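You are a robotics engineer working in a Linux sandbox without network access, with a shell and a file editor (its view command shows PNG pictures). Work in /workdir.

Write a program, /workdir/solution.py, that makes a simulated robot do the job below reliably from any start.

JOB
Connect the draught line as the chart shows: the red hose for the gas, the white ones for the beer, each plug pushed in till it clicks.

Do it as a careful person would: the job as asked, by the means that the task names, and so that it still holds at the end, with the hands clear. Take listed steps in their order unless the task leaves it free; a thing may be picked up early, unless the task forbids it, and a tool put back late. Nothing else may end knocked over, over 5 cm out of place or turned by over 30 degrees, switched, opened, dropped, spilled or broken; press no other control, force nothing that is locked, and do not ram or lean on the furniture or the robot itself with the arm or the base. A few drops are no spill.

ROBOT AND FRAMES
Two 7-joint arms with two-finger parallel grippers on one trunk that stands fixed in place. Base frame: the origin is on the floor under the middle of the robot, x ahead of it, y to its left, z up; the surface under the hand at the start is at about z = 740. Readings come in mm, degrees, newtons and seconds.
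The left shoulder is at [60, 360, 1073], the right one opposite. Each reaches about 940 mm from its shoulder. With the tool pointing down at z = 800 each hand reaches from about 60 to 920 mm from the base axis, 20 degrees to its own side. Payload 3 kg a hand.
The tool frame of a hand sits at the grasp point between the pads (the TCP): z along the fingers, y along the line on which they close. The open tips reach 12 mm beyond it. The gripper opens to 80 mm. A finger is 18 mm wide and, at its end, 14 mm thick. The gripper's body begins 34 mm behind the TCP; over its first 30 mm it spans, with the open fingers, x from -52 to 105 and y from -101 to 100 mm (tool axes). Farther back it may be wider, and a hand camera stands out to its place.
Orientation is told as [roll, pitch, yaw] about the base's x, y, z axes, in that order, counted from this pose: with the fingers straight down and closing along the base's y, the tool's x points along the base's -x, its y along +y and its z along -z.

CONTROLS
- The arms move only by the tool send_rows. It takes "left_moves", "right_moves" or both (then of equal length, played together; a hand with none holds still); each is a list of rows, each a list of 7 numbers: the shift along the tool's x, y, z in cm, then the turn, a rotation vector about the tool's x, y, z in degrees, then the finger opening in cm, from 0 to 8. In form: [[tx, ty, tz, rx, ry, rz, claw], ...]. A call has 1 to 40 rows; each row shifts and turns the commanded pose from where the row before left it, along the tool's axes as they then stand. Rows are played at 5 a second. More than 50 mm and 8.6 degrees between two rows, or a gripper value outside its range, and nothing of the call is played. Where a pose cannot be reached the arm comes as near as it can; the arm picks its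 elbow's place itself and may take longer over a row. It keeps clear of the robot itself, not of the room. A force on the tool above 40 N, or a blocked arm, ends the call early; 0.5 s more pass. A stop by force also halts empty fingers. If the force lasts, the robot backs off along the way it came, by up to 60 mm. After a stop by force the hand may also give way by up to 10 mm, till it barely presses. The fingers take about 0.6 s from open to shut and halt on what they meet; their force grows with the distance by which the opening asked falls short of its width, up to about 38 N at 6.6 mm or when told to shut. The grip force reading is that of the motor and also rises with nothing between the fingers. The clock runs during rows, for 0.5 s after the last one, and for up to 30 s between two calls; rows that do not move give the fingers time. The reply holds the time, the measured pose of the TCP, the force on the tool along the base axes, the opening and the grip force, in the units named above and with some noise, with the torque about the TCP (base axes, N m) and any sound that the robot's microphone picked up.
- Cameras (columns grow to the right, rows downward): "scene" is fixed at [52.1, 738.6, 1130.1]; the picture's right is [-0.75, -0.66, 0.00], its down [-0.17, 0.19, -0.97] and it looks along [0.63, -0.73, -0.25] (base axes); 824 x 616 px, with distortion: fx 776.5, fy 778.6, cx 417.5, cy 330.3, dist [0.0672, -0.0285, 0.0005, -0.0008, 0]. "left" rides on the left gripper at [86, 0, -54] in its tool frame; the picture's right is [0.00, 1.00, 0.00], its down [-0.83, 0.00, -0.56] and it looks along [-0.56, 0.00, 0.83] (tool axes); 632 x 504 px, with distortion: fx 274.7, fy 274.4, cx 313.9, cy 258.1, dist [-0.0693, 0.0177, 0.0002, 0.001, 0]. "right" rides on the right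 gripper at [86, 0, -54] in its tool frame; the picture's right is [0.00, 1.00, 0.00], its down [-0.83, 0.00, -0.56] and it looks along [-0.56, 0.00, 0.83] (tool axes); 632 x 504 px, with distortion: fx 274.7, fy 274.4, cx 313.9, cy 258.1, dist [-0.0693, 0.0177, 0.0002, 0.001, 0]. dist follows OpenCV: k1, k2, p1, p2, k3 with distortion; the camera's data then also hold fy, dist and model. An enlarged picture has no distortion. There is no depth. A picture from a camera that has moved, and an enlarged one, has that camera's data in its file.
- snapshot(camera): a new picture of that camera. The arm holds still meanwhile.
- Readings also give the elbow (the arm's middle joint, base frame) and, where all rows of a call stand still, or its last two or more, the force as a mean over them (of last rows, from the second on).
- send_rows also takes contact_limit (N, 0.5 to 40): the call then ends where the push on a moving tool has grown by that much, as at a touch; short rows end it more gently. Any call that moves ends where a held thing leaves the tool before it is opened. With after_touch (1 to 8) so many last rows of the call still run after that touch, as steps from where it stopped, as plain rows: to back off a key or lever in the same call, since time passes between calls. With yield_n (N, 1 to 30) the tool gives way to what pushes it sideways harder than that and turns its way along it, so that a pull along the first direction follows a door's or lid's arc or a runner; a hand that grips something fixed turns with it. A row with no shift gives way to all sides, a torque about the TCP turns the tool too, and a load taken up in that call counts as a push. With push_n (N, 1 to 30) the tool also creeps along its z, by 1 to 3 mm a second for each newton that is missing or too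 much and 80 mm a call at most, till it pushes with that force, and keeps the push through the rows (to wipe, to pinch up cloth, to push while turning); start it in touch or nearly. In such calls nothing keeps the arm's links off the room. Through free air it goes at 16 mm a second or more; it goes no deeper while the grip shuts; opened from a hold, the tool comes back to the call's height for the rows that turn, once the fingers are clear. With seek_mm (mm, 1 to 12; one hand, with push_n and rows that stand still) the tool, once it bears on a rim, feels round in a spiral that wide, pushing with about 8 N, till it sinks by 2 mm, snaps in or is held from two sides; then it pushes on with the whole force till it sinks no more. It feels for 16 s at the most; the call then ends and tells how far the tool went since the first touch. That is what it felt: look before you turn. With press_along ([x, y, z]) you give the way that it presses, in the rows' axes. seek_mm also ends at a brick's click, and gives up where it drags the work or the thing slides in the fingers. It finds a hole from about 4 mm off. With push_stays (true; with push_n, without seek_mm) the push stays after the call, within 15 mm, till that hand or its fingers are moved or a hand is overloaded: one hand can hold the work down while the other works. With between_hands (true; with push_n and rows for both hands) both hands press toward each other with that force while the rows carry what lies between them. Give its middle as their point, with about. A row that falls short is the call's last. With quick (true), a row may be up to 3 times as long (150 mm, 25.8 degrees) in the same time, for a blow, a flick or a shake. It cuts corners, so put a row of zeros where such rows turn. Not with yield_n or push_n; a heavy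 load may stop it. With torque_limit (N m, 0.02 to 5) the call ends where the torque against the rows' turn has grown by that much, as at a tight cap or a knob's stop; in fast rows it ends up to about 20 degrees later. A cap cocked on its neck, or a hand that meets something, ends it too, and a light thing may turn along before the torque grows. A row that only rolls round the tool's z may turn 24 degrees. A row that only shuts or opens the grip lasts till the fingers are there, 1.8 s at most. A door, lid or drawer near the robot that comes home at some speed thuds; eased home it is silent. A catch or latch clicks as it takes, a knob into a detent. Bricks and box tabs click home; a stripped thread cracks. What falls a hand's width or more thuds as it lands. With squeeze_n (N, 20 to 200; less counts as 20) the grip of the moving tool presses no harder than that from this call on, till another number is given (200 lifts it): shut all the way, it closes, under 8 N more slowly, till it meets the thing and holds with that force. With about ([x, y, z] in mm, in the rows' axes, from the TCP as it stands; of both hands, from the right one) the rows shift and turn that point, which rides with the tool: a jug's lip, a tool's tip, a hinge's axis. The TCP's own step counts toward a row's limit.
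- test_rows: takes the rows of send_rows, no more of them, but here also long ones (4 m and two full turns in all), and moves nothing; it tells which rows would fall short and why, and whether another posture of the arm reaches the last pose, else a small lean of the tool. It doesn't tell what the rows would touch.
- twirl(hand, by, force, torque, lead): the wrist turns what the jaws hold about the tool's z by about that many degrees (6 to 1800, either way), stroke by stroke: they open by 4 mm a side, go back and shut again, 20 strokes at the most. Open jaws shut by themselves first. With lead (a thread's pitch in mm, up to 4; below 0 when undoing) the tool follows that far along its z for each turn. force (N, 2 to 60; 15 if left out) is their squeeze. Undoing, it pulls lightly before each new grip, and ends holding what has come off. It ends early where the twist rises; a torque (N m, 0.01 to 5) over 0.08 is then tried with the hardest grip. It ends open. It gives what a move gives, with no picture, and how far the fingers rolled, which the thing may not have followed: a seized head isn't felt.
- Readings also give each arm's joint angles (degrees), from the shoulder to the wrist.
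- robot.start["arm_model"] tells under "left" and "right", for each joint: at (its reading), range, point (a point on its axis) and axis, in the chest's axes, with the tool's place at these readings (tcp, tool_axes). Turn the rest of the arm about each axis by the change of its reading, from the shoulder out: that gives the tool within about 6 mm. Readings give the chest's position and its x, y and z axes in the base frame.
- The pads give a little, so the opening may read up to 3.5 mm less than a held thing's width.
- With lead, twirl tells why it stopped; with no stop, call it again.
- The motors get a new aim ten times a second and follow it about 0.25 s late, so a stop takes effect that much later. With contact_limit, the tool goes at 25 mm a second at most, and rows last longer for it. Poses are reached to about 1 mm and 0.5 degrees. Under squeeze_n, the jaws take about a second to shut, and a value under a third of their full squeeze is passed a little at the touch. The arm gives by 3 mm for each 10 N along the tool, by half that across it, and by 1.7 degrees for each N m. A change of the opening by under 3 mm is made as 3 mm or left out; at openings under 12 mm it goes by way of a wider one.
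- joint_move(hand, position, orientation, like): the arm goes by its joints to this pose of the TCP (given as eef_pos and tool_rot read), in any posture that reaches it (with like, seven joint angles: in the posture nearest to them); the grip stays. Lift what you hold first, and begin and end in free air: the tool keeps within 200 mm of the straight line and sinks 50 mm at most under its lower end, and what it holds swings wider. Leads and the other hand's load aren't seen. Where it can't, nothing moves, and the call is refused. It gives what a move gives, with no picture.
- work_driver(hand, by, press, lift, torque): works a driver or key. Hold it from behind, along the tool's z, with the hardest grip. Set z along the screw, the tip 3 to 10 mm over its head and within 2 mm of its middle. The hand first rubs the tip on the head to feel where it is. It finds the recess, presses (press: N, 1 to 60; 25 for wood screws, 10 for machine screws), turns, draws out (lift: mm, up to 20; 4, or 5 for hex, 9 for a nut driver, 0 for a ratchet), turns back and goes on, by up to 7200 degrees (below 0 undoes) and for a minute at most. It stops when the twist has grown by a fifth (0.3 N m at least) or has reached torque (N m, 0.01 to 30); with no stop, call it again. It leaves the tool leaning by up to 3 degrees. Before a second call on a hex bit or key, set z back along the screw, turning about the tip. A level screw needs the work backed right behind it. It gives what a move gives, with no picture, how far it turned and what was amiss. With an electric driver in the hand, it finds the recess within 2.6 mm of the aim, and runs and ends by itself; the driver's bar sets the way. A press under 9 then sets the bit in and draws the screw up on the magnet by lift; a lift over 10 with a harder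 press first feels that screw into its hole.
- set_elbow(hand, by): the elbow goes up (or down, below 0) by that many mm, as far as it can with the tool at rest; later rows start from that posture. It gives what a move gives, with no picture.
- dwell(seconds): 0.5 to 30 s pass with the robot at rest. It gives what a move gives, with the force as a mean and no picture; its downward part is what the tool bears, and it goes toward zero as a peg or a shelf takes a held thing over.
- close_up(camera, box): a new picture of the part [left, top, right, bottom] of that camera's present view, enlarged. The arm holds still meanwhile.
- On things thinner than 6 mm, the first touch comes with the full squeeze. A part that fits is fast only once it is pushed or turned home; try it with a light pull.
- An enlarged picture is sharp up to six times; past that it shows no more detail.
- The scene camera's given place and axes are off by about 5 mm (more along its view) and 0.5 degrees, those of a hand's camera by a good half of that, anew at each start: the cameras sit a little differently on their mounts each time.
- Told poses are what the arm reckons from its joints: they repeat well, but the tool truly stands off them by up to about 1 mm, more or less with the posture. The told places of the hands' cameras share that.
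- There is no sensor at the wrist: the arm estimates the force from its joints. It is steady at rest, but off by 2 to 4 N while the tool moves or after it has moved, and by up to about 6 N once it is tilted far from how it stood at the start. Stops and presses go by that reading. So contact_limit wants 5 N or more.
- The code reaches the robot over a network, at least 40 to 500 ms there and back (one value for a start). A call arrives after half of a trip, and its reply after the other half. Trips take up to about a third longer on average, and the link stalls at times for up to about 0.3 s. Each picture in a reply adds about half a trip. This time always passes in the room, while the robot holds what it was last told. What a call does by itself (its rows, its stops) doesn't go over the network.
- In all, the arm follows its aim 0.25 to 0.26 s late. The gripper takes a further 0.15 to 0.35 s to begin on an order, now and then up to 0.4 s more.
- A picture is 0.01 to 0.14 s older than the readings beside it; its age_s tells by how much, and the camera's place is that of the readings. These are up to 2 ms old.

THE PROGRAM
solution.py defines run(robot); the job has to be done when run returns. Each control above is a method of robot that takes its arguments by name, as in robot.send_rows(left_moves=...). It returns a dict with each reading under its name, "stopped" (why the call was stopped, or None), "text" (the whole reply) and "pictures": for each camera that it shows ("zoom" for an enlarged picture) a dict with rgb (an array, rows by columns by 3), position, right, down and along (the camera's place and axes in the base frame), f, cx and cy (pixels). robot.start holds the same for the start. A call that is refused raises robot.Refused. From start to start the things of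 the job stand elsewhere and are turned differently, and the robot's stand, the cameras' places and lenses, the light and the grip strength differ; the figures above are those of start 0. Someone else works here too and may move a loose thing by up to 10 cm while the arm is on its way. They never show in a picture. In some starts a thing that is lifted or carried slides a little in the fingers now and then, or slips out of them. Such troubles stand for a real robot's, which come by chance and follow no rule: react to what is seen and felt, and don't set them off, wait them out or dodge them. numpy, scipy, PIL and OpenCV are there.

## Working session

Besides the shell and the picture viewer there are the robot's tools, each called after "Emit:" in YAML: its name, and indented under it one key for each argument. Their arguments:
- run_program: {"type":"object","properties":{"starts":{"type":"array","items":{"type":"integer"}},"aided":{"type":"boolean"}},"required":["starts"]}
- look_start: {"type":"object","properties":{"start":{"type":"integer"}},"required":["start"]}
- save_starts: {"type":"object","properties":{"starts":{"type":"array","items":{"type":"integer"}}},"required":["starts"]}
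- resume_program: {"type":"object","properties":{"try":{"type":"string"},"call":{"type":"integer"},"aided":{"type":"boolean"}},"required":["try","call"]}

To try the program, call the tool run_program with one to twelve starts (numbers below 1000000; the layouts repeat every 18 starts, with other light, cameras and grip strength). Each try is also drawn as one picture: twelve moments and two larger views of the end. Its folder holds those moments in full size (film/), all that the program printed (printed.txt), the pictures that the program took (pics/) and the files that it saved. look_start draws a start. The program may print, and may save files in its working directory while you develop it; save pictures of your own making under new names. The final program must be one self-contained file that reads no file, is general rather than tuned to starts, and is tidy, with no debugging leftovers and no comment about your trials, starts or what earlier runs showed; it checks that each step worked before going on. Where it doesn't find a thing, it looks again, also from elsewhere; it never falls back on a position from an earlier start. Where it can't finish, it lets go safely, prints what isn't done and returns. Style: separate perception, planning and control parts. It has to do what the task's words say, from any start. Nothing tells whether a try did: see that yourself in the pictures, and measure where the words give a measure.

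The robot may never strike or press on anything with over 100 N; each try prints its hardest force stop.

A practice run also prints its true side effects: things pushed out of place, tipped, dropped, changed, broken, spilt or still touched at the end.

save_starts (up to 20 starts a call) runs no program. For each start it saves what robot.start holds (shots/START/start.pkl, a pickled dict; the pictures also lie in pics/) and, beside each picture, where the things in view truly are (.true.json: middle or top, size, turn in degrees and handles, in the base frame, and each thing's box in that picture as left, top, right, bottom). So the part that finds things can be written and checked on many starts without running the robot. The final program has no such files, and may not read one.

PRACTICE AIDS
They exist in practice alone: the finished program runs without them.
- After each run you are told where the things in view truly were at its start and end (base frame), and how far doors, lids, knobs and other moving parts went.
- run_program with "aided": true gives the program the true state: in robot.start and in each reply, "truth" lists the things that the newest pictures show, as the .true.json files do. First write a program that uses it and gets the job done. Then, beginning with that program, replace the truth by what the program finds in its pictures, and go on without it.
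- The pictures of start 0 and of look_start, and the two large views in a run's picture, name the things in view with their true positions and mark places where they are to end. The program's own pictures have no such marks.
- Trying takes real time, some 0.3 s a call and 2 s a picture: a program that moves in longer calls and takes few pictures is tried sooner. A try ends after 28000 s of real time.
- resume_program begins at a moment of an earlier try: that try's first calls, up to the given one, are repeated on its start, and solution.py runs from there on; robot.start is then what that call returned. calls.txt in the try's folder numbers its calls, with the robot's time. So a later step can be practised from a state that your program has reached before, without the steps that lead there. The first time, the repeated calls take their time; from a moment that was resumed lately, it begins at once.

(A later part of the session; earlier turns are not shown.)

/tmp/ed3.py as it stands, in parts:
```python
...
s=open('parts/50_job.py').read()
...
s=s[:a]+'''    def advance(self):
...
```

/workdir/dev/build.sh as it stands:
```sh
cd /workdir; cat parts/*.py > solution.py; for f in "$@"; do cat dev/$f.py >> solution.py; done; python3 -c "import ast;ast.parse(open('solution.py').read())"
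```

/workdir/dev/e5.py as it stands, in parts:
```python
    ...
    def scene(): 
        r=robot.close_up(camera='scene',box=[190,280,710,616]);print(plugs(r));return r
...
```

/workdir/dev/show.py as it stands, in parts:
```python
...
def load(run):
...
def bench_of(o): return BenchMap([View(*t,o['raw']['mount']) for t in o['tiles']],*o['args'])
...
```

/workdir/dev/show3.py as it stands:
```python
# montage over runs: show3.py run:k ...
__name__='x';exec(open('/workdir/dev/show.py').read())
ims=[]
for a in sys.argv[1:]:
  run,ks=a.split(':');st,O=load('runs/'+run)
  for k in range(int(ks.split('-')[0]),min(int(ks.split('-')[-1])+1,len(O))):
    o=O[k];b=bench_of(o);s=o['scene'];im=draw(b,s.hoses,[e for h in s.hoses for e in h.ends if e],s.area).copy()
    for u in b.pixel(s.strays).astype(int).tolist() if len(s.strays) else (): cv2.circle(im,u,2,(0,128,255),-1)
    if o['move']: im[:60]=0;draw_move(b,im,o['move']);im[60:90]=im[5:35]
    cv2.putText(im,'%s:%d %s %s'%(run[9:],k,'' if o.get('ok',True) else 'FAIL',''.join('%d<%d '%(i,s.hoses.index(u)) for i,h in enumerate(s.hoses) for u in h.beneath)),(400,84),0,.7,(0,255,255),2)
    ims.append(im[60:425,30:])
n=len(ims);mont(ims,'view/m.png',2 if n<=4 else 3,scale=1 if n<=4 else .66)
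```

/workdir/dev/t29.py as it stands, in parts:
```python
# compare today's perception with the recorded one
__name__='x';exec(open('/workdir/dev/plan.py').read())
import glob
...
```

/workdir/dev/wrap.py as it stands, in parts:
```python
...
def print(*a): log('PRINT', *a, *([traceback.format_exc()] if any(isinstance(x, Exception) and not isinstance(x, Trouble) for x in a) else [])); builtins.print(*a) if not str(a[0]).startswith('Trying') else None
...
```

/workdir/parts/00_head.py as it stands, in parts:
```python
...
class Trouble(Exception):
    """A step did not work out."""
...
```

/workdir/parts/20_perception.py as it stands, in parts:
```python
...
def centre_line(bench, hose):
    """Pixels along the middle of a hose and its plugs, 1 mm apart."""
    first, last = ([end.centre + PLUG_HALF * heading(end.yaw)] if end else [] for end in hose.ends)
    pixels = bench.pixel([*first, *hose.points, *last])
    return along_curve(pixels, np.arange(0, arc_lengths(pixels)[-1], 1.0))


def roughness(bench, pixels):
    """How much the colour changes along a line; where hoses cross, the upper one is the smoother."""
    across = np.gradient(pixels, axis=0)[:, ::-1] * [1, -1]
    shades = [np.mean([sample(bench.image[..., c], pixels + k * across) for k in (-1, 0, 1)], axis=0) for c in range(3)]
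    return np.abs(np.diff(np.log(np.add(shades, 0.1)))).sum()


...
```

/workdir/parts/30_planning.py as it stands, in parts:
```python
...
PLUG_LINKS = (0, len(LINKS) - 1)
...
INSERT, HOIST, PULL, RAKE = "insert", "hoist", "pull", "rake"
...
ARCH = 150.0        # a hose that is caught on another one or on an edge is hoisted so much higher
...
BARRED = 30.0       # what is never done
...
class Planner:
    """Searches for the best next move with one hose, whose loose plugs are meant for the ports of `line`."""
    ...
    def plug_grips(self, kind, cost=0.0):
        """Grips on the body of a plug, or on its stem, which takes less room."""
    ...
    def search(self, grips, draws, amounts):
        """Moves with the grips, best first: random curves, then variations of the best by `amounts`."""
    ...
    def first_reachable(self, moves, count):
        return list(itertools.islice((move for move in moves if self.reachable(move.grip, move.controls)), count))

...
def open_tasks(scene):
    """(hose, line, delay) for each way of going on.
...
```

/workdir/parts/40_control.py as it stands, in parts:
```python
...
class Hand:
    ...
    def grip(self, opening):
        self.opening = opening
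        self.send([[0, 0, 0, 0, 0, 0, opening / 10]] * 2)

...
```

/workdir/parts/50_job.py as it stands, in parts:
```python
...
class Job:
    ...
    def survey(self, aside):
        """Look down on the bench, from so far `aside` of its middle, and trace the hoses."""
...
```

Emit:
run_program:
  starts: [171,172,173,174,175,176,177,178,179,180,181,182]

```text
start 171: the program ran to its end; ended at 693 s after 298 calls; force stops 1, the hardest at 40 N; side effects: none; picture: runs/062_start171/film.png
truly, at the start (base frame, mm): red hose middle [713.0, 257.0, 744.0]; hose plug middle [669.0, 131.0, 748.0], turned -4.0 degrees; hose plug middle [725.0, 124.0, 748.0], turned -4.0 degrees; white hose middle [549.0, 247.0, 744.0]; hose plug middle [563.0, 113.0, 748.0], turned 22.0 degrees; hose plug middle [616.0, 131.0, 748.0], turned 22.0 degrees; white hose middle [760.0, -205.0, 744.0]; hose plug middle [718.0, -98.0, 748.0], turned 41.0 degrees; hose plug middle [763.0, -66.0, 748.0], turned 39.0 degrees; white hose middle [566.0, -158.0, 744.0]; hose plug middle [556.0, -24.0, 748.0], turned -4.0 degrees; hose plug middle [611.0, -32.0, 748.0], turned -4.0 degrees; notched divider middle [615.0, 395.0, 780.0], turned 0.0 degrees; stubby bottle middle [747.0, 407.0, 824.0], turned -15.0 degrees; thumb nut middle [562.0, 480.0, 747.0], turned -90.0 degrees; locking peg middle [617.0, 496.0, 749.0], turned -90.0 degrees
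truly, at the end (base frame, mm): red hose middle [651.0, 250.0, 769.0]; hose plug middle [779.0, 199.0, 792.0], turned -95.0 degrees; hose plug middle [779.0, 300.0, 792.0], turned -90.0 degrees; white hose middle [660.0, -68.0, 769.0]; hose plug middle [779.0, -174.0, 792.0], turned 127.0 degrees; hose plug middle [779.0, 37.0, 792.0], turned -148.0 degrees; white hose middle [668.0, -132.0, 768.0]; hose plug middle [779.0, -27.0, 791.0], turned 28.0 degrees; hose plug middle [779.0, -270.0, 792.0], turned 132.0 degrees; white hose middle [670.0, 14.0, 774.0]; hose plug middle [779.0, 151.0, 792.0], turned -72.0 degrees; hose plug middle [779.0, -126.0, 792.0], turned 88.0 degrees; thumb nut middle [562.0, 480.0, 747.0], turned -90.0 degrees; thumb nut middle [562.0, 535.0, 747.0], turned -90.0 degrees; notched divider middle [615.0, 395.0, 780.0], turned 0.0 degrees
All four lines are connected.
hIIrhIIpIIII presses 0 cpu 65

start 172: the program ran to its end; ended at 701 s after 311 calls; force stops 1, the hardest at 40 N; side effects: none; picture: runs/062_start172/film.png
truly, at the start (base frame, mm): red hose middle [722.0, 279.0, 744.0]; hose plug middle [672.0, 154.0, 748.0], turned -6.0 degrees; hose plug middle [728.0, 145.0, 748.0], turned -6.0 degrees; white hose middle [600.0, 247.0, 744.0]; hose plug middle [542.0, 125.0, 748.0], turned -10.0 degrees; hose plug middle [596.0, 112.0, 748.0], turned -9.0 degrees; white hose middle [685.0, -181.0, 747.0]; hose plug middle [724.0, -52.0, 749.0], turned -40.0 degrees; hose plug middle [766.0, -77.0, 749.0], turned -53.0 degrees; white hose middle [684.0, -136.0, 746.0]; hose plug middle [576.0, -55.0, 749.0], turned -49.0 degrees; hose plug middle [623.0, -16.0, 748.0], turned 49.0 degrees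; notched divider middle [615.0, 445.0, 780.0], turned 0.0 degrees; stubby bottle middle [747.0, 457.0, 824.0], turned -15.0 degrees; thumb nut middle [562.0, 530.0, 747.0], turned -90.0 degrees; locking peg middle [617.0, 546.0, 749.0], turned -90.0 degrees
truly, at the end (base frame, mm): red hose middle [651.0, 301.0, 770.0]; hose plug middle [779.0, 249.0, 792.0], turned -93.0 degrees; hose plug middle [779.0, 350.0, 792.0], turned -90.0 degrees; white hose middle [669.0, 63.0, 775.0]; hose plug middle [779.0, -76.0, 792.0], turned -86.0 degrees; hose plug middle [779.0, 201.0, 792.0], turned -108.0 degrees; white hose middle [665.0, -100.0, 771.0]; hose plug middle [779.0, -220.0, 792.0], turned 104.0 degrees; hose plug middle [779.0, 23.0, 792.0], turned 99.0 degrees; white hose middle [660.0, -18.0, 769.0]; hose plug middle [779.0, 87.0, 792.0], turned -87.0 degrees; hose plug middle [779.0, -124.0, 792.0], turned -82.0 degrees; thumb nut middle [562.0, 530.0, 747.0], turned -90.0 degrees; notched divider middle [615.0, 445.0, 780.0], turned 0.0 degrees; thumb nut middle [562.0, 585.0, 747.0], turned -90.0 degrees
All four lines are connected.
hIIhpIIIII!II presses 0 cpu 78

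start 173: the program ran to its end; ended at 995 s after 397 calls; force stops 3, the hardest at 42 N; side effects: none; picture: runs/062_start173/film.png
truly, at the start (base frame, mm): red hose middle [664.0, 126.0, 751.0]; hose plug middle [654.0, -8.0, 748.0], turned 14.0 degrees; hose plug middle [709.0, 0.0, 748.0], turned 21.0 degrees; white hose middle [680.0, 252.0, 744.0]; hose plug middle [575.0, 169.0, 748.0], turned -36.0 degrees; hose plug middle [617.0, 133.0, 748.0], turned -28.0 degrees; white hose middle [684.0, -228.0, 744.0]; hose plug middle [660.0, -99.0, 748.0], turned 3.0 degrees; hose plug middle [707.0, -94.0, 748.0], turned 6.0 degrees; white hose middle [583.0, -285.0, 745.0]; hose plug middle [549.0, -166.0, 751.0], turned -62.0 degrees; hose plug middle [581.0, -153.0, 748.0], turned 168.0 degrees; notched divider middle [615.0, 345.0, 780.0], turned 0.0 degrees; stubby bottle middle [751.0, 366.0, 824.0], turned -17.0 degrees; stubby bottle middle [747.0, 443.0, 824.0], turned -40.0 degrees; stubby bottle middle [833.0, 357.0, 824.0], turned -65.0 degrees
truly, at the end (base frame, mm): red hose middle [651.0, 200.0, 772.0]; hose plug middle [779.0, 149.0, 792.0], turned -91.0 degrees; hose plug middle [779.0, 250.0, 792.0], turned -90.0 degrees; white hose middle [660.0, -116.0, 768.0]; hose plug middle [779.0, -224.0, 792.0], turned -146.0 degrees; hose plug middle [779.0, -13.0, 792.0], turned -119.0 degrees; white hose middle [663.0, -197.0, 772.0]; hose plug middle [779.0, -77.0, 791.0], turned -68.0 degrees; hose plug middle [779.0, -320.0, 792.0], turned -60.0 degrees; white hose middle [670.0, -37.0, 779.0]; hose plug middle [779.0, -176.0, 792.0], turned -89.0 degrees; hose plug middle [779.0, 101.0, 792.0], turned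 121.0 degrees; thumb nut middle [562.0, 485.0, 747.0], turned -90.0 degrees; thumb nut middle [562.0, 430.0, 747.0], turned -90.0 degrees
All four lines are connected.
hIIphIIIpIpIrpp!p!p!pI presses 0 cpu 124

start 174: the program ran to its end; ended at 765 s after 318 calls; force stops 0; side effects: none; picture: runs/062_start174/film.png
truly, at the start (base frame, mm): red hose middle [613.0, 337.0, 744.0]; hose plug middle [614.0, 202.0, 748.0], turned 18.0 degrees; hose plug middle [668.0, 214.0, 748.0], turned 17.0 degrees; white hose middle [567.0, 252.0, 744.0]; hose plug middle [538.0, 136.0, 748.0], turned -19.0 degrees; hose plug middle [590.0, 115.0, 748.0], turned 0.0 degrees; white hose middle [629.0, -99.0, 744.0]; hose plug middle [640.0, 35.0, 748.0], turned -13.0 degrees; hose plug middle [693.0, 19.0, 748.0], turned -13.0 degrees; white hose middle [499.0, -82.0, 744.0]; hose plug middle [476.0, 50.0, 748.0], turned 2.0 degrees; hose plug middle [532.0, 48.0, 748.0], turned 1.0 degrees; notched divider middle [565.0, 445.0, 780.0], turned 0.0 degrees; stubby bottle middle [697.0, 457.0, 824.0], turned -15.0 degrees; stubby bottle middle [783.0, 457.0, 824.0], turned -65.0 degrees; thumb nut middle [512.0, 530.0, 747.0], turned -90.0 degrees
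truly, at the end (base frame, mm): red hose middle [601.0, 301.0, 770.0]; hose plug middle [729.0, 249.0, 792.0], turned -94.0 degrees; hose plug middle [729.0, 350.0, 792.0], turned -90.0 degrees; white hose middle [621.0, 54.0, 775.0]; hose plug middle [729.0, -76.0, 792.0], turned -91.0 degrees; hose plug middle [729.0, 201.0, 792.0], turned 89.0 degrees; white hose middle [615.0, -98.0, 768.0]; hose plug middle [729.0, 23.0, 792.0], turned -90.0 degrees; hose plug middle [729.0, -220.0, 792.0], turned -42.0 degrees; white hose middle [610.0, -18.0, 768.0]; hose plug middle [729.0, 87.0, 792.0], turned -83.0 degrees; hose plug middle [729.0, -124.0, 792.0], turned -46.0 degrees; notched divider middle [565.0, 445.0, 780.0], turned 0.0 degrees; thumb nut middle [512.0, 530.0, 747.0], turned -90.0 degrees; thumb nut middle [512.0, 585.0, 747.0], turned -90.0 degrees; locking peg middle [567.0, 546.0, 749.0], turned -90.0 degrees
All four lines are connected.
hIIIIhhIIhhII presses 0 cpu 80

start 175: the program ran to its end; ended at 731 s after 330 calls; force stops 0; side effects: none; picture: runs/062_start175/film.png
truly, at the start (base frame, mm): red hose middle [653.0, 100.0, 744.0]; hose plug middle [678.0, -33.0, 748.0], turned 25.0 degrees; hose plug middle [730.0, -10.0, 748.0], turned 27.0 degrees; white hose middle [554.0, 217.0, 744.0]; hose plug middle [561.0, 81.0, 748.0], turned 20.0 degrees; hose plug middle [597.0, 95.0, 748.0], turned -12.0 degrees; white hose middle [727.0, -294.0, 744.0]; hose plug middle [704.0, -161.0, 748.0], turned 1.0 degrees; hose plug middle [760.0, -164.0, 748.0], turned 1.0 degrees; white hose middle [555.0, -276.0, 744.0]; hose plug middle [556.0, -142.0, 748.0], turned -8.0 degrees; hose plug middle [610.0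, -154.0, 748.0], turned -9.0 degrees; notched divider middle [615.0, 345.0, 780.0], turned 0.0 degrees; stubby bottle middle [747.0, 357.0, 824.0], turned -15.0 degrees; thumb nut middle [562.0, 430.0, 747.0], turned -90.0 degrees; locking peg middle [617.0, 446.0, 749.0], turned -90.0 degrees
truly, at the end (base frame, mm): red hose middle [651.0, 200.0, 770.0]; hose plug middle [779.0, 149.0, 792.0], turned -89.0 degrees; hose plug middle [779.0, 250.0, 792.0], turned -90.0 degrees; white hose middle [668.0, -37.0, 775.0]; hose plug middle [779.0, -176.0, 792.0], turned 108.0 degrees; hose plug middle [779.0, 101.0, 792.0], turned 91.0 degrees; white hose middle [664.0, -198.0, 772.0]; hose plug middle [779.0, -77.0, 792.0], turned -61.0 degrees; hose plug middle [779.0, -320.0, 792.0], turned 63.0 degrees; white hose middle [660.0, -118.0, 768.0]; hose plug middle [779.0, -13.0, 792.0], turned 45.0 degrees; hose plug middle [779.0, -224.0, 792.0], turned 71.0 degrees; thumb nut middle [562.0, 485.0, 747.0], turned -90.0 degrees; thumb nut middle [562.0, 430.0, 747.0], turned -90.0 degrees
All four lines are connected.
hIpIrhIIpIIpII presses 0 cpu 74

start 176: the program ran to its end; ended at 884 s after 366 calls; force stops 0; side effects: none; picture: runs/062_start176/film.png
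truly, at the start (base frame, mm): red hose middle [696.0, 418.0, 744.0]; hose plug middle [688.0, 302.0, 748.0], turned 15.0 degrees; hose plug middle [743.0, 306.0, 748.0], turned 5.0 degrees; white hose middle [638.0, 315.0, 748.0]; hose plug middle [563.0, 206.0, 748.0], turned -24.0 degrees; hose plug middle [613.0, 181.0, 748.0], turned -7.0 degrees; white hose middle [706.0, 23.0, 748.0]; hose plug middle [660.0, 148.0, 748.0], turned 27.0 degrees; hose plug middle [715.0, 156.0, 748.0], turned 127.0 degrees; white hose middle [643.0, -144.0, 744.0]; hose plug middle [636.0, -10.0, 748.0], turned -5.0 degrees; hose plug middle [691.0, -19.0, 748.0], turned 12.0 degrees; notched divider middle [615.0, 495.0, 780.0], turned 0.0 degrees; thumb nut middle [562.0, 580.0, 747.0], turned -90.0 degrees; stubby bottle middle [747.0, 507.0, 824.0], turned -15.0 degrees
truly, at the end (base frame, mm): red hose middle [664.0, 340.0, 770.0]; hose plug middle [780.0, 299.0, 792.0], turned -96.0 degrees; hose plug middle [779.0, 400.0, 792.0], turned -90.0 degrees; white hose middle [669.0, 111.0, 776.0]; hose plug middle [779.0, -26.0, 792.0], turned 153.0 degrees; hose plug middle [779.0, 251.0, 792.0], turned 138.0 degrees; white hose middle [659.0, 33.0, 770.0]; hose plug middle [779.0, 137.0, 792.0], turned -83.0 degrees; hose plug middle [779.0, -74.0, 792.0], turned 38.0 degrees; white hose middle [665.0, -47.0, 768.0]; hose plug middle [779.0, 73.0, 792.0], turned -69.0 degrees; hose plug middle [779.0, -170.0, 792.0], turned -72.0 degrees; notched divider middle [615.0, 495.0, 780.0], turned 0.0 degrees
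All four lines are connected.
hhhIIhIppIIIrhII presses 0 cpu 104

start 177: the program ran to its end; ended at 904 s after 361 calls; force stops 1, the hardest at 40 N; side effects: none; picture: runs/062_start177/film.png
truly, at the start (base frame, mm): red hose middle [647.0, 281.0, 744.0]; hose plug middle [660.0, 148.0, 748.0], turned 20.0 degrees; hose plug middle [713.0, 164.0, 748.0], turned 21.0 degrees; white hose middle [596.0, 352.0, 747.0]; hose plug middle [553.0, 231.0, 748.0], turned 171.0 degrees; hose plug middle [609.0, 225.0, 748.0], turned -14.0 degrees; white hose middle [729.0, -200.0, 744.0]; hose plug middle [702.0, -66.0, 748.0], turned 8.0 degrees; hose plug middle [763.0, -72.0, 748.0], turned 3.0 degrees; white hose middle [615.0, -176.0, 744.0]; hose plug middle [564.0, -52.0, 748.0], turned 14.0 degrees; hose plug middle [620.0, -42.0, 748.0], turned 14.0 degrees; notched divider middle [615.0, 445.0, 780.0], turned 0.0 degrees; stubby bottle middle [747.0, 457.0, 824.0], turned -15.0 degrees
truly, at the end (base frame, mm): red hose middle [651.0, 301.0, 771.0]; hose plug middle [779.0, 249.0, 792.0], turned -90.0 degrees; hose plug middle [779.0, 350.0, 792.0], turned -90.0 degrees; white hose middle [668.0, 63.0, 776.0]; hose plug middle [779.0, -76.0, 792.0], turned -93.0 degrees; hose plug middle [779.0, 201.0, 792.0], turned -99.0 degrees; white hose middle [665.0, -98.0, 768.0]; hose plug middle [779.0, 23.0, 792.0], turned 36.0 degrees; hose plug middle [779.0, -220.0, 792.0], turned 78.0 degrees; white hose middle [660.0, -18.0, 768.0]; hose plug middle [779.0, 87.0, 791.0], turned 17.0 degrees; hose plug middle [779.0, -124.0, 792.0], turned -60.0 degrees; thumb nut middle [562.0, 530.0, 747.0], turned -90.0 degrees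; notched divider middle [615.0, 445.0, 780.0], turned 0.0 degrees; thumb nut middle [562.0, 585.0, 747.0], turned -90.0 degrees
All four lines are connected.
hhrIpIhIIpIIpII presses 0 cpu 95

start 178: the program ran to its end; ended at 1556 s after 672 calls; force stops 0; side effects: none; picture: runs/062_start178/film.png
truly, at the start (base frame, mm): red hose middle [754.0, 225.0, 744.0]; hose plug middle [701.0, 113.0, 748.0], turned -24.0 degrees; hose plug middle [750.0, 87.0, 748.0], turned -17.0 degrees; white hose middle [607.0, 156.0, 744.0]; hose plug middle [565.0, 28.0, 748.0], turned -3.0 degrees; hose plug middle [621.0, 22.0, 748.0], turned -2.0 degrees; white hose middle [744.0, -126.0, 744.0]; hose plug middle [690.0, -6.0, 748.0], turned 23.0 degrees; hose plug middle [743.0, 10.0, 748.0], turned 24.0 degrees; white hose middle [565.0, -197.0, 744.0]; hose plug middle [577.0, -64.0, 748.0], turned -13.0 degrees; hose plug middle [631.0, -81.0, 748.0], turned -14.0 degrees; notched divider middle [615.0, 395.0, 780.0], turned 0.0 degrees; thumb nut middle [562.0, 480.0, 747.0], turned -90.0 degrees; stubby bottle middle [747.0, 407.0, 824.0], turned -15.0 degrees; locking peg middle [617.0, 496.0, 749.0], turned -90.0 degrees
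truly, at the end (base frame, mm): red hose middle [655.0, 228.0, 769.0]; hose plug middle [779.0, 199.0, 792.0], turned -91.0 degrees; hose plug middle [779.0, 300.0, 792.0], turned -90.0 degrees; white hose middle [672.0, 12.0, 776.0]; hose plug middle [779.0, -126.0, 792.0], turned -95.0 degrees; hose plug middle [779.0, 151.0, 792.0], turned -95.0 degrees; white hose middle [664.0, -145.0, 772.0]; hose plug middle [779.0, -27.0, 792.0], turned -55.0 degrees; hose plug middle [779.0, -270.0, 792.0], turned -65.0 degrees; white hose middle [661.0, -68.0, 767.0]; hose plug middle [779.0, 37.0, 792.0], turned 52.0 degrees; hose plug middle [779.0, -174.0, 792.0], turned -22.0 degrees; thumb nut middle [562.0, 480.0, 747.0], turned -90.0 degrees; thumb nut middle [562.0, 535.0, 747.0], turned -90.0 degrees; notched divider middle [615.0, 395.0, 780.0], turned 0.0 degrees
Connected, but a plug may not be all the way home: CO2 OUT to KEG GAS
All four lines are connected.
rhII!IrhIIpIIppIp!ppppppI presses 12 cpu 204

start 179: the program ran to its end; ended at 630 s after 252 calls; force stops 1, the hardest at 40 N; side effects: beer plug a on the floor; beer plug b on the floor; picture: runs/062_start179/film.png
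truly, at the start (base frame, mm): red hose middle [586.0, 163.0, 744.0]; hose plug middle [527.0, 43.0, 748.0], turned -11.0 degrees; hose plug middle [582.0, 29.0, 748.0], turned -10.0 degrees; white hose middle [447.0, 218.0, 744.0]; hose plug middle [392.0, 96.0, 748.0], turned -9.0 degrees; hose plug middle [446.0, 84.0, 748.0], turned -9.0 degrees; white hose middle [468.0, -176.0, 746.0]; hose plug middle [524.0, -53.0, 748.0], turned -35.0 degrees; hose plug middle [569.0, -88.0, 748.0], turned -28.0 degrees; white hose middle [413.0, -193.0, 745.0]; hose plug middle [401.0, -58.0, 748.0], turned 0.0 degrees; hose plug middle [446.0, -66.0, 749.0], turned -89.0 degrees; stubby bottle middle [597.0, 407.0, 824.0], turned -15.0 degrees; stubby bottle middle [683.0, 407.0, 824.0], turned -65.0 degrees; stubby bottle middle [597.0, 493.0, 824.0], turned -40.0 degrees; notched divider middle [465.0, 395.0, 780.0], turned 0.0 degrees
truly, at the end (base frame, mm): red hose middle [501.0, 250.0, 770.0]; hose plug middle [629.0, 199.0, 792.0], turned -91.0 degrees; hose plug middle [629.0, 300.0, 792.0], turned -89.0 degrees; white hose middle [510.0, -68.0, 769.0]; hose plug middle [629.0, -174.0, 792.0], turned -101.0 degrees; hose plug middle [629.0, 37.0, 792.0], turned -105.0 degrees; white hose middle [515.0, -148.0, 768.0]; hose plug middle [629.0, -27.0, 792.0], turned -101.0 degrees; hose plug middle [629.0, -270.0, 792.0], turned 84.0 degrees; white hose middle [174.0, -45.0, 103.0]; hose plug middle [268.0, -84.0, 18.0], turned 176.0 degrees; hose plug middle [244.0, -123.0, 20.0], turned 175.0 degrees; notched divider middle [465.0, 395.0, 780.0], turned 0.0 degrees; stubby bottle middle [597.0, 493.0, 824.0], turned -40.0 degrees; stubby bottle middle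 [597.0, 407.0, 824.0], turned -15.0 degrees; locking peg middle [515.0, 512.0, 749.0], turned -90.0 degrees
Not done: KEG BEER to FILTER IN
hIIhIIpII presses 0 cpu 57

start 180: the program ran to its end; ended at 732 s after 291 calls; force stops 0; side effects: none; picture: runs/062_start180/film.png
truly, at the start (base frame, mm): red hose middle [642.0, 176.0, 744.0]; hose plug middle [573.0, 66.0, 748.0], turned -22.0 degrees; hose plug middle [622.0, 40.0, 748.0], turned -19.0 degrees; white hose middle [482.0, 223.0, 744.0]; hose plug middle [448.0, 93.0, 748.0], turned 1.0 degrees; hose plug middle [504.0, 90.0, 748.0], turned 1.0 degrees; white hose middle [599.0, -208.0, 744.0]; hose plug middle [579.0, -75.0, 748.0], turned 0.0 degrees; hose plug middle [635.0, -79.0, 748.0], turned 0.0 degrees; white hose middle [491.0, -154.0, 744.0]; hose plug middle [476.0, -20.0, 748.0], turned -2.0 degrees; hose plug middle [532.0, -26.0, 748.0], turned -2.0 degrees; stubby bottle middle [647.0, 407.0, 824.0], turned -15.0 degrees; stubby bottle middle [733.0, 407.0, 824.0], turned -65.0 degrees; notched divider middle [515.0, 395.0, 780.0], turned 0.0 degrees; stubby bottle middle [647.0, 493.0, 824.0], turned -40.0 degrees
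truly, at the end (base frame, mm): red hose middle [552.0, 238.0, 769.0]; hose plug middle [679.0, 199.0, 792.0], turned -86.0 degrees; hose plug middle [679.0, 300.0, 792.0], turned -89.0 degrees; white hose middle [569.0, 13.0, 774.0]; hose plug middle [679.0, -126.0, 792.0], turned 152.0 degrees; hose plug middle [679.0, 151.0, 792.0], turned -98.0 degrees; white hose middle [565.0, -148.0, 768.0]; hose plug middle [679.0, -27.0, 792.0], turned -18.0 degrees; hose plug middle [679.0, -270.0, 792.0], turned -78.0 degrees; white hose middle [560.0, -68.0, 769.0]; hose plug middle [679.0, 37.0, 792.0], turned -93.0 degrees; hose plug middle [679.0, -174.0, 792.0], turned -122.0 degrees; thumb nut middle [462.0, 480.0, 747.0], turned -90.0 degrees; notched divider middle [515.0, 395.0, 780.0], turned 0.0 degrees; thumb nut middle [462.0, 535.0, 747.0], turned -90.0 degrees; locking peg middle [517.0, 496.0, 749.0], turned -90.0 degrees
All four lines are connected.
hIIhIIpIIII presses 0 cpu 56

start 181: the program ran to its end; ended at 1599 s after 601 calls; force stops 2, the hardest at 40 N; side effects: none; picture: runs/062_start181/film.png
truly, at the start (base frame, mm): red hose middle [579.0, 228.0, 744.0]; hose plug middle [540.0, 99.0, 748.0], turned -2.0 degrees; hose plug middle [596.0, 94.0, 748.0], turned -1.0 degrees; white hose middle [449.0, 239.0, 744.0]; hose plug middle [424.0, 115.0, 748.0], turned -8.0 degrees; hose plug middle [480.0, 107.0, 748.0], turned -6.0 degrees; white hose middle [588.0, -121.0, 744.0]; hose plug middle [514.0, -18.0, 748.0], turned 40.0 degrees; hose plug middle [560.0, 14.0, 748.0], turned 43.0 degrees; white hose middle [382.0, -263.0, 744.0]; hose plug middle [429.0, -137.0, 748.0], turned -30.0 degrees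; hose plug middle [476.0, -167.0, 748.0], turned -29.0 degrees; stubby bottle middle [597.0, 357.0, 824.0], turned -15.0 degrees; stubby bottle middle [683.0, 357.0, 824.0], turned -65.0 degrees; stubby bottle middle [597.0, 443.0, 824.0], turned -40.0 degrees; notched divider middle [465.0, 345.0, 780.0], turned 0.0 degrees
truly, at the end (base frame, mm): red hose middle [501.0, 201.0, 771.0]; hose plug middle [629.0, 149.0, 792.0], turned -90.0 degrees; hose plug middle [629.0, 250.0, 792.0], turned -90.0 degrees; white hose middle [518.0, -41.0, 774.0]; hose plug middle [629.0, -176.0, 792.0], turned -65.0 degrees; hose plug middle [629.0, 101.0, 792.0], turned -106.0 degrees; white hose middle [518.0, -185.0, 769.0]; hose plug middle [629.0, -77.0, 792.0], turned -89.0 degrees; hose plug middle [629.0, -320.0, 792.0], turned -59.0 degrees; white hose middle [510.0, -117.0, 768.0]; hose plug middle [629.0, -13.0, 792.0], turned -83.0 degrees; hose plug middle [629.0, -224.0, 792.0], turned 87.0 degrees; thumb nut middle [412.0, 485.0, 747.0], turned -90.0 degrees; thumb nut middle [412.0, 430.0, 747.0], turned -90.0 degrees; notched divider middle [465.0, 345.0, 780.0], turned 0.0 degrees; locking peg middle [467.0, 446.0, 749.0], turned -90.0 degrees
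All four lines are connected.
hhrhIIhphI!I!I!I!hh!hI!I!hIIIIII presses 0 cpu 185

start 182: the program ran to its end; ended at 932 s after 377 calls; force stops 1, the hardest at 40 N; side effects: none; picture: runs/062_start182/film.png
truly, at the start (base frame, mm): red hose middle [576.0, 358.0, 744.0]; hose plug middle [570.0, 230.0, 748.0], turned 23.0 degrees; hose plug middle [622.0, 250.0, 748.0], turned 20.0 degrees; white hose middle [442.0, 266.0, 744.0]; hose plug middle [447.0, 132.0, 748.0], turned 18.0 degrees; hose plug middle [501.0, 145.0, 748.0], turned 18.0 degrees; white hose middle [513.0, -42.0, 744.0]; hose plug middle [562.0, 84.0, 748.0], turned -28.0 degrees; hose plug middle [610.0, 51.0, 748.0], turned -28.0 degrees; white hose middle [471.0, -85.0, 746.0]; hose plug middle [439.0, 44.0, 748.0], turned 1.0 degrees; hose plug middle [500.0, 47.0, 749.0], turned -23.0 degrees; stubby bottle middle [647.0, 457.0, 824.0], turned -15.0 degrees; notched divider middle [515.0, 445.0, 780.0], turned 0.0 degrees; stubby bottle middle [733.0, 457.0, 824.0], turned -65.0 degrees; stubby bottle middle [647.0, 543.0, 824.0], turned -40.0 degrees
truly, at the end (base frame, mm): red hose middle [561.0, 319.0, 774.0]; hose plug middle [679.0, 249.0, 792.0], turned -100.0 degrees; hose plug middle [679.0, 350.0, 792.0], turned -90.0 degrees; white hose middle [569.0, 63.0, 773.0]; hose plug middle [679.0, -76.0, 792.0], turned -89.0 degrees; hose plug middle [679.0, 201.0, 792.0], turned 131.0 degrees; white hose middle [560.0, -18.0, 768.0]; hose plug middle [679.0, 87.0, 792.0], turned 0.0 degrees; hose plug middle [679.0, -124.0, 792.0], turned -55.0 degrees; white hose middle [565.0, -98.0, 768.0]; hose plug middle [679.0, 23.0, 792.0],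 turned 25.0 degrees; hose plug middle [679.0, -220.0, 792.0], turned 9.0 degrees; notched divider middle [515.0, 445.0, 780.0], turned 0.0 degrees; thumb nut middle [462.0, 530.0, 747.0], turned -90.0 degrees; thumb nut middle [462.0, 585.0, 747.0], turned -90.0 degrees; locking peg middle [517.0, 546.0, 749.0], turned -90.0 degrees
All four lines are connected.
hIIppppIIppII!III presses 0 cpu 130
```

```bash
cd /workdir; export OMP_NUM_THREADS=1; grep -E "MOVE|PRINT|thud" runs/062_start179/log.txt | cut -c1-170; python dev/show3.py 062_start179:0-8
```

```text
MOVE hoist red right None link 21 [528.1  48.6  77. ] cost 10.32 0.24 [520.8  25.7 141.2]
MOVE insert red left CO2 OUT link 0 [570.9 130.1  -9.5] cost 8.98 0.00 [563.  294.3   0. ]
MOVE insert red left KEG GAS link 21 [509.3  88.7 -60. ] cost 2.32 0.00 [561.1 199.1   0. ]
MOVE hoist white right None link 0 [521.  -56.1  54.5] cost 12.83 0.30 [527.7 162.7  31.6]
   296.2 r [ 527.   162.5 1023.9] [0.1, 0.0, 31.7] F [0.3, 0.4, -0.1] w 15.7 J [43, 29, 6, 83, -3, 66, 18] heard: thud, thud
MOVE insert white right TAP IN link 0 [557.5  21.6  -2. ] cost 6.83 0.00 [ 563.  -269.8    0. ]
MOVE insert white right COOLER OUT link 21 [ 537.8 -118.2   45. ] cost 0.11 0.00 [556.  -27.6   0. ]
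MOVE pull white left None link 21 [ 393.4   99.4 -101.5] cost 9.79 0.00 [384.2 -22.7 -89.9]
MOVE insert white left COOLER IN link 21 [471.2   8.3 -78.5] cost 8.74 0.00 [554.1  38.    0. ]
MOVE insert white left FILTER OUT link 21 [ 409.2 -101.7  -92. ] cost 0.21 0.00 [ 561.1 -172.1    0. ]
PRINT Trying anew: no way to go on is in sight
PRINT Trying anew: no way to go on is in sight
PRINT Trying anew: no way to go on is in sight
PRINT Trying anew: no way to go on is in sight
PRINT Trying anew: no way to go on is in sight
PRINT Not done: KEG BEER to FILTER IN
```

View /workdir/view/m.png

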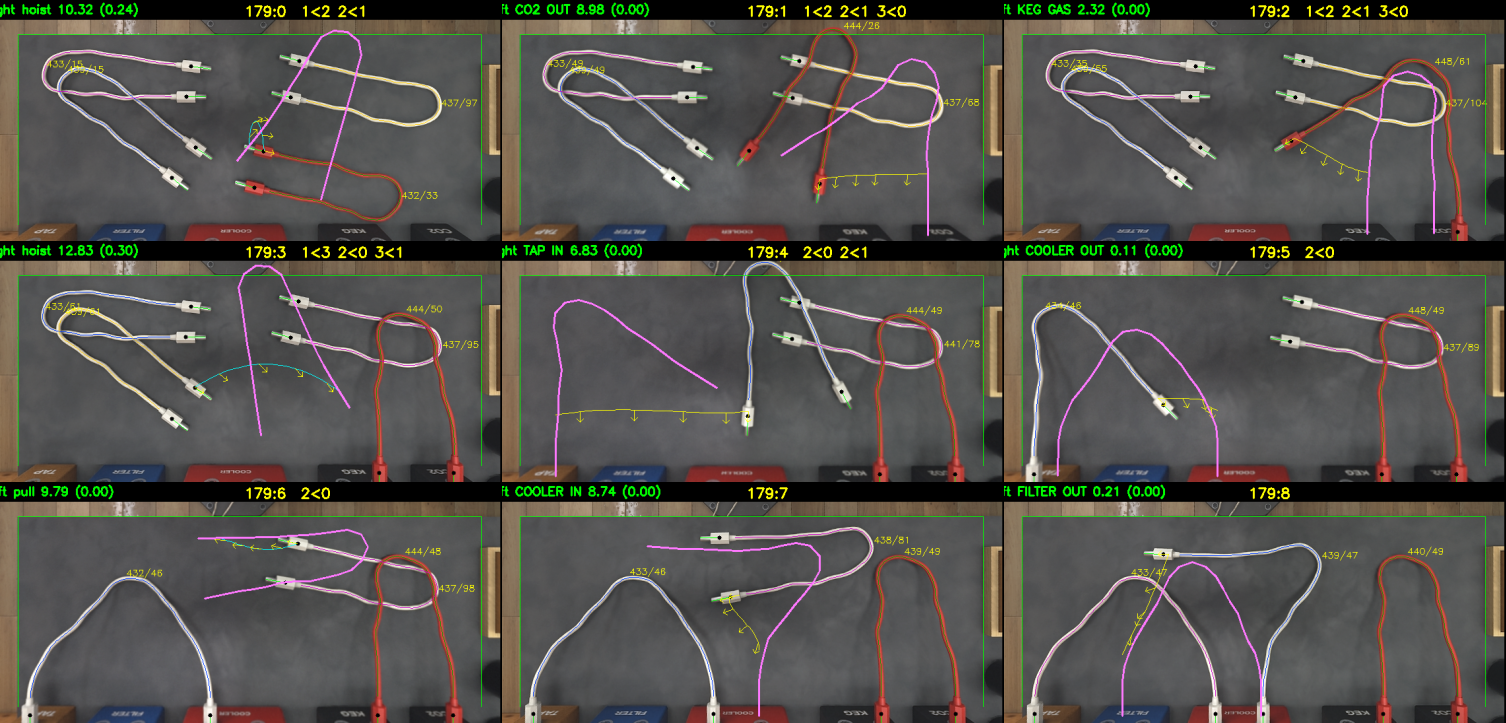

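```bash
cd /workdir; export OMP_NUM_THREADS=1; cat dev/mkres.py | cut -c1-220; cat > dev/t60.py <<'EOF'
# moves with hoses that lie under others
import glob,pickle,numpy as np,sys,re
for f in sorted(sum((glob.glob('runs/%s/rec.pkl'%p) for p in sys.argv[1:]),[])):
    try: R=pickle.load(open(f,'rb'))['rec']
    except Exception as e: continue
    L=open(f[:-7]+'log.txt').read().split('\nSCENE')[1:]
    k=-1
    for r in R:
        if r[0]=='scene': s=r[1];k+=1
        if r[0]=='move' and 'beneath' in s:
            h=r[1]['hose'];B=s['beneath'];g=r[1]['grip']
            linked=[o for o in B[h] if h in B[o] and not any(e and e['port'] for e in s['hoses'][o][1])]
            if linked or (B[h] and g['kind']=='hoist'):
                print(f[5:-8]+':%d'%k,'LINKED' if linked else 'under',g['kind'],'ok' if r[1]['ok'] else 'FAIL','thuds',len(re.findall('thud',L[k])) if k<len(L) else '?')
EOF
python dev/t60.py '03[3-9]*' '04*' '06*'
```

```text
# mkres.py run:k ...  -> dev/res.py with the state of those moments; prints the call numbers
import sys,re,pickle,numpy as np
S={}
for a in sys.argv[1:]:
    run,k=a.split(':');L=open('runs/%s/log.txt'%run).read().split('\n');t=0;n=0;side=[];last='r'
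    for l in L:
        m=re.match(r'\s+([\d.]+) ([lr]) \[',l)
        if m:
            last=m[2]
            if n<=int(k):t=float(m[1])
        if l.startswith('SCENE'): n+=1;side.append(dict(l='left',r='right')[last])
    C=[l.split() for l in open('runs/%s/calls.txt'%run) if l[0].isdigit()]
    print(a,[c for c in C if float(c[1])<=t+0.05][-1][0])
    sc=[r[1] for r in pickle.load(open('runs/%s/rec.pkl'%run,'rb'))['rec'] if r[0]=='scene']
    by={s:c for s,c in zip(side,sc)}
    for s,o in(('left','right'),('right','left')): by.setdefault(s,by.get(o))
    S[t]=dict(area=[float(v) for v in sc[0]['area']],entered=list(sc[int(k)]['taken']),sockets={s:{p:v.tolist() for p,v in c['sockets'].items()} for s,c in by.items()},mount={s:c['mount'].tolist() for s,c in by.items()})
open('dev/res.py','w').write('''
STATES = %r
_init = Job.__init__
def init(self, robot):
    st = dict(robot.start); st['pictures'] = {s: robot.snapshot(camera=s)['pictures'][s] for s in ('left', 'right')}
    robot.start = st
    _init(self, robot); self.state = STATES[min(STATES, key=lambda t: abs(t - st['t']))]
    self.entered = set(self.state['entered'])
Job.__init__ = init
def fs(self):
    self.sockets = {s: {p: np.array(v) for p, v in d.items()} for s, d in self.state['sockets'].items()}
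    for s, h in self.hands.items(): h.mount = np.array(self.state['mount'][s])
    self.scene = Scene(self.sockets['right'], tuple(self.state['area']), [], (), np.zeros((0, 3)))
Job.find_sockets = fs
'''%S)
033_start100:3 LINKED hoist ok thuds 0
043_start104:14 under hoist ok thuds 0
043_start107:3 LINKED hoist ok thuds 0
044_start118:3 LINKED hoist ok thuds 0
044_start119:6 under hoist ok thuds 1
044_start136:3 LINKED hoist ok thuds 0
044_start154:3 LINKED hoist ok thuds 0
047_start125:3 LINKED hoist ok thuds 0Traceback (most recent call last):
  File "/workdir/dev/t60.py", line 6, in <module>
    L=open(f[:-7]+'log.txt').read().split('\nSCENE')[1:]
      ~~~~^^^^^^^^^^^^^^^^^^
FileNotFoundError: [Errno 2] No such file or directory: 'runs/048_start166/log.txt'
```

```bash
cd /workdir; export OMP_NUM_THREADS=1; python dev/t60.py '062*'; python dev/show3.py 033_start100:3-4 043_start107:3-4 044_start118:3-4 044_start136:3-4 044_start154:3-4 047_start125:3-4
```

```text
062_start172:3 LINKED hoist ok thuds 0
062_start179:3 LINKED hoist ok thuds 2
```

View /workdir/view/m.png

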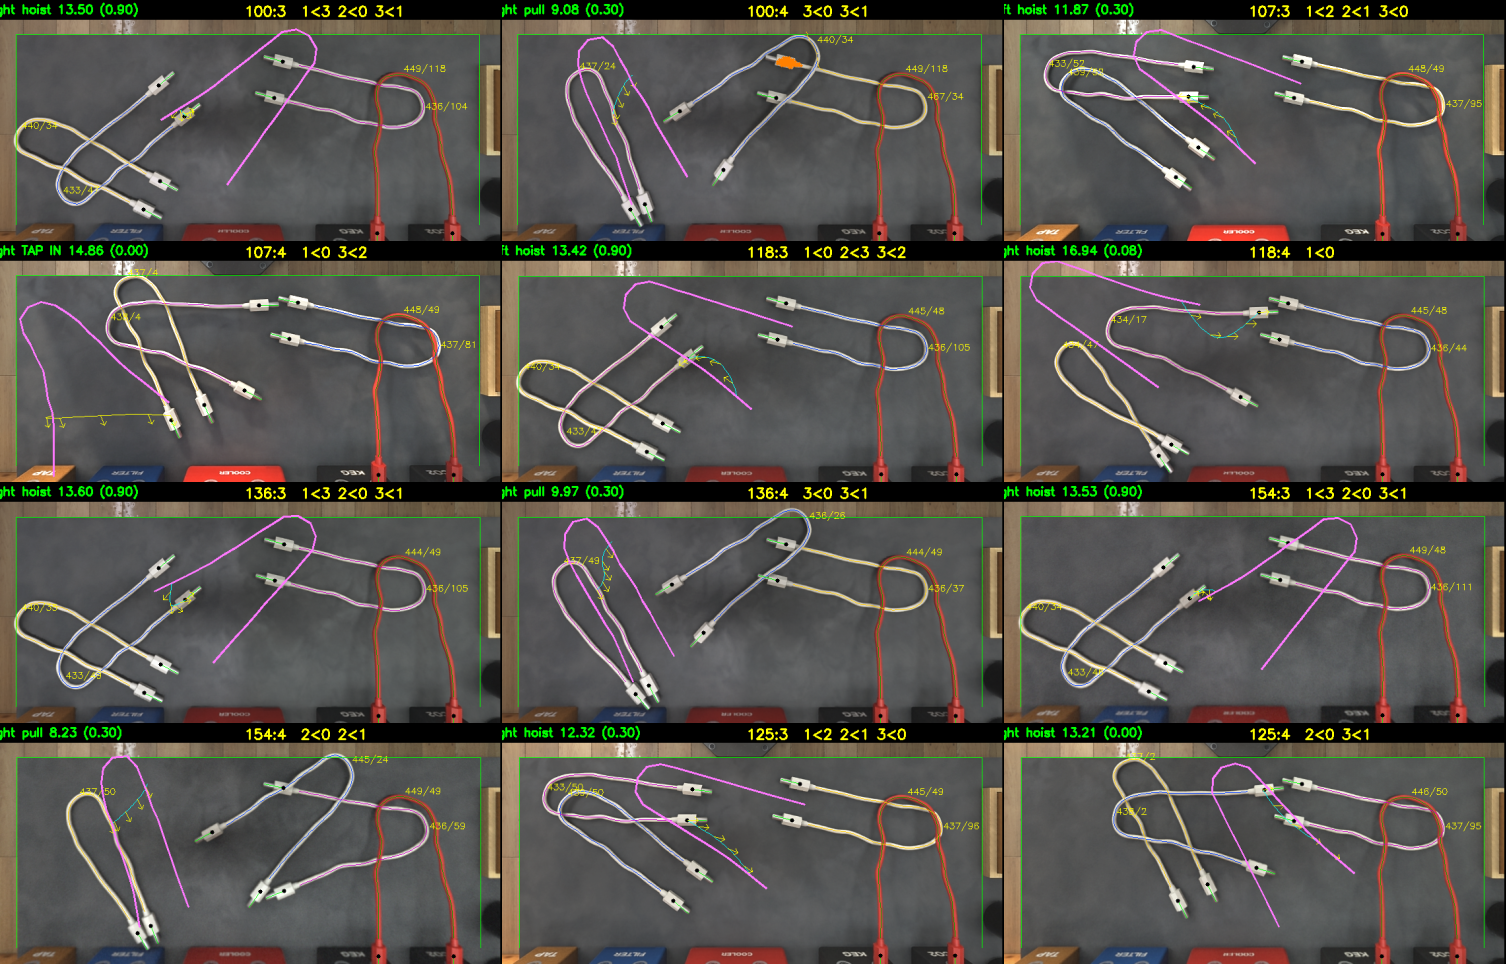

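```bash
cd /workdir; export OMP_NUM_THREADS=1; cat > dev/t61.py <<'EOF'
__name__='x';exec(open('/workdir/dev/plan.py').read())
for a in sys.argv[1:]:
    run,k=a.split(':');k=int(k);st,O=load('runs/'+run);o=O[k];b=bench_of(o);s=o['scene'];H=s.hoses
    lines={h:centre_line(b,h) for h in H};X_={h:[] for h in H}
    for f,g in itertools.combinations(H,2):
        ours,theirs=lines[f],lines[g];gaps=cKDTree(theirs).query(ours)[0]
        for (st_,) in ndimage.find_objects(ndimage.label(gaps<7)[0]):
            m=cKDTree(ours[st_]).query(theirs)[0]<7;cr=theirs[m]
            if gaps[st_].min()>2 or min(len(ours[st_]),len(cr))<2: continue
            r1,r2=roughness(b,ours[st_]),roughness(b,cr)
            X_[f].append(((st_.start+st_.stop)//2,'O' if r1<r2 else 'U',H.index(g),round(float(r1/r2),2)));X_[g].append((int(np.flatnonzero(m).mean()),'U' if r1<r2 else 'O',H.index(f),round(float(r2/r1),2)))
    m=o['move'];print(a,'gripped',m and (m['hose'] if isinstance(m,dict) else H.index(m.hose)),m and (m['grip']['link'] if isinstance(m,dict) else m.grip.link))
    for h in H:
        if h.colour=='white' and X_[h]: print('   ',H.index(h),[e and e.centre[:2].round().tolist() for e in h.ends],len(lines[h]),sorted(X_[h]))
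EOF
python dev/t61.py 062_start179:3 043_start107:3 047_start125:3 062_start172:3 044_start118:3 044_start136:3 044_start119:6 043_start104:14
```

```text
062_start179:3 gripped 3 0
    1 [[399.0, -61.0], [445.0, -69.0]] 503 [(296, 'U', 3, 11.42), (409, 'O', 3, 0.15)]
    2 [[391.0, 100.0], [446.0, 88.0]] 509 [(145, 'U', 0, 15.16), (217, 'U', 0, 8.64), (264, 'U', 0, 13.32), (353, 'U', 0, 14.78)]
    3 [[521.0, -55.0], [568.0, -90.0]] 512 [(133, 'U', 1, 6.54), (280, 'O', 1, 0.09)]
043_start107:3 gripped 2 0
    1 [[521.0, -56.0], [566.0, -89.0]] 511 [(134, 'U', 2, 14.77), (281, 'O', 2, 0.18)]
    2 [[445.0, -71.0], [400.0, -63.0]] 503 [(93, 'O', 1, 0.07), (205, 'U', 1, 5.51)]
    3 [[392.0, 100.0], [447.0, 88.0]] 508 [(146, 'U', 0, 8.36), (216, 'U', 0, 14.15), (263, 'U', 0, 14.22), (352, 'U', 0, 17.18)]
047_start125:3 gripped 2 0
    1 [[567.0, -90.0], [522.0, -54.0]] 512 [(230, 'O', 2, 0.1), (377, 'U', 2, 14.32)]
    2 [[446.0, -69.0], [400.0, -61.0]] 503 [(93, 'O', 1, 0.07), (205, 'U', 1, 10.11)]
    3 [[446.0, 89.0], [392.0, 100.0]] 508 [(155, 'U', 0, 30.33), (272, 'U', 0, 10.5), (361, 'U', 0, 13.2)]
062_start172:3 gripped 2 21
    1 [[597.0, 118.0], [543.0, 130.0]] 507 [(178, 'U', 0, 18.61), (343, 'U', 0, 11.0)]
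    2 [[579.0, -57.0], [626.0, -18.0]] 503 [(146, 'O', 3, 0.07), (207, 'U', 3, 10.05), (323, 'U', 3, 7.91), (380, 'U', 3, 8.68)]
    3 [[723.0, -55.0], [766.0, -79.0]] 510 [(66, 'O', 2, 0.12), (136, 'U', 2, 14.46), (359, 'O', 2, 0.1), (423, 'O', 2, 0.13)]
044_start118:3 gripped 2 0
    1 [[544.0, 129.0], [599.0, 116.0]] 508 [(164, 'U', 0, 10.21), (329, 'U', 0, 22.48)]
    2 [[627.0, -20.0], [580.0, -58.0]] 503 [(124, 'U', 3, 8.29), (180, 'U', 3, 10.12), (295, 'U', 3, 6.74), (355, 'O', 3, 0.05)]
    3 [[725.0, -56.0], [767.0, -80.0]] 512 [(68, 'O', 2, 0.12), (136, 'U', 2, 19.44), (360, 'O', 2, 0.15), (424, 'O', 2, 0.1)]
044_start136:3 gripped 1 21
    1 [[579.0, -59.0], [627.0, -20.0]] 503 [(147, 'O', 3, 0.12), (207, 'U', 3, 11.37), (323, 'U', 3, 9.72), (380, 'U', 3, 11.96)]
    2 [[544.0, 129.0], [598.0, 115.0]] 509 [(163, 'U', 0, 16.55), (329, 'U', 0, 28.32)]
    3 [[724.0, -56.0], [767.0, -81.0]] 512 [(67, 'O', 1, 0.08), (137, 'U', 1, 8.06), (359, 'O', 1, 0.09), (424, 'O', 1, 0.1)]
044_start119:6 gripped 0 0
    1 [[777.0, -78.0], [777.0, -321.0]] 560 [(292, 'U', 2, 6.41)]
    2 [[777.0, -225.0], [651.0, -4.0]] 539 [(223, 'O', 1, 0.16), (238, 'O', 3, 0.05), (395, 'O', 0, 0.05), (498, 'O', 0, 0.08)]
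    3 [[583.0, -162.0], [560.0, -173.0]] 499 [(246, 'U', 2, 19.18)]
043_start104:14 gripped 2 0
    1 [[776.0, 73.0], [776.0, -170.0]] 559 [(175, 'O', 2, 0.58)]
    2 [[684.0, 101.0], [710.0, 61.0]] 501 [(414, 'U', 1, 1.71)]
```

```bash
cd /workdir; export OMP_NUM_THREADS=1; python dev/mkres.py 062_start179:3 062_start172:3; cat > dev/mkforce.py <<'EOF'
# mkforce.py x y [gx gy gyaw] : the first move is a hoist by the plug nearest to x y
import sys
a=[float(v) for v in sys.argv[1:]]
open('dev/force.py','w').write('''
FORCE = %r
def choose_move(scene, arms, failed, spent, random):
    hose, link = min(((h, l) for h in scene.hoses for l, e in zip(PLUG_LINKS, h.ends) if e), key=lambda hl: np.linalg.norm(hl[0].ends[hl[1] > 0].centre[:2] - FORCE[:2]))
    line = next(l for h, l, _ in open_tasks(scene) if h is hose)
    P = Planner(scene, hose, line, arms, failed, np.random.default_rng(int(FORCE[2]) if len(FORCE) == 3 else 0))
    grips = [replace(g, arch=ARCH, cost=min(g.cost, 5.9)) for g in P.plug_grips(HOIST) if g.link == link and g.cost < BARRED]
    move = P.first_reachable(P.search(grips, 720, (0.4, 0.25, 0.15)), 1)[0]
    if len(FORCE) > 3:
        move.controls = np.linspace(move.grip.start, FORCE[2:5], 4); move.controls[1:3, 0] = scene.face_x - 170
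    return replace(move, line=line)
'''%a)
EOF
cat > dev/filmh.py <<'EOF'

FILM = []
def shot(hand):
    FILM.append(hand.robot.snapshot(camera='scene')['pictures']['scene']['rgb'][100:, 200:, ::-1].copy())
    cv2.imwrite('f%02d.png' % len(FILM), FILM[-1])
def carry(hand, scene, move, route):
    shot(hand)
    a, ax = hand.aim
    for k in range(1, 5):
        if not hand.move((a + (route[0][0] - a) * k / 4, ax), step=18, contact_limit=14): raise Trouble('caught')
        shot(hand)
    for k in range(1, len(route), 3):
        if not hand.move(*route[k:k + 3], step=15, turn=6): raise Trouble('caught')
        shot(hand)
_lg = let_go
def let_go(hand, grip):
    _lg(hand, grip); shot(hand)
_adv = Job.advance
def adv(self):
    try: _adv(self)
    finally: self.survey(aside=0)
Job.advance = adv
MOST_MOVES = 1
EOF
python dev/mkforce.py 521 -55 527.7 162.7 31.6; sh dev/build.sh wrap res force filmh
```

```text
062_start179:3 101
062_start172:3 98
```

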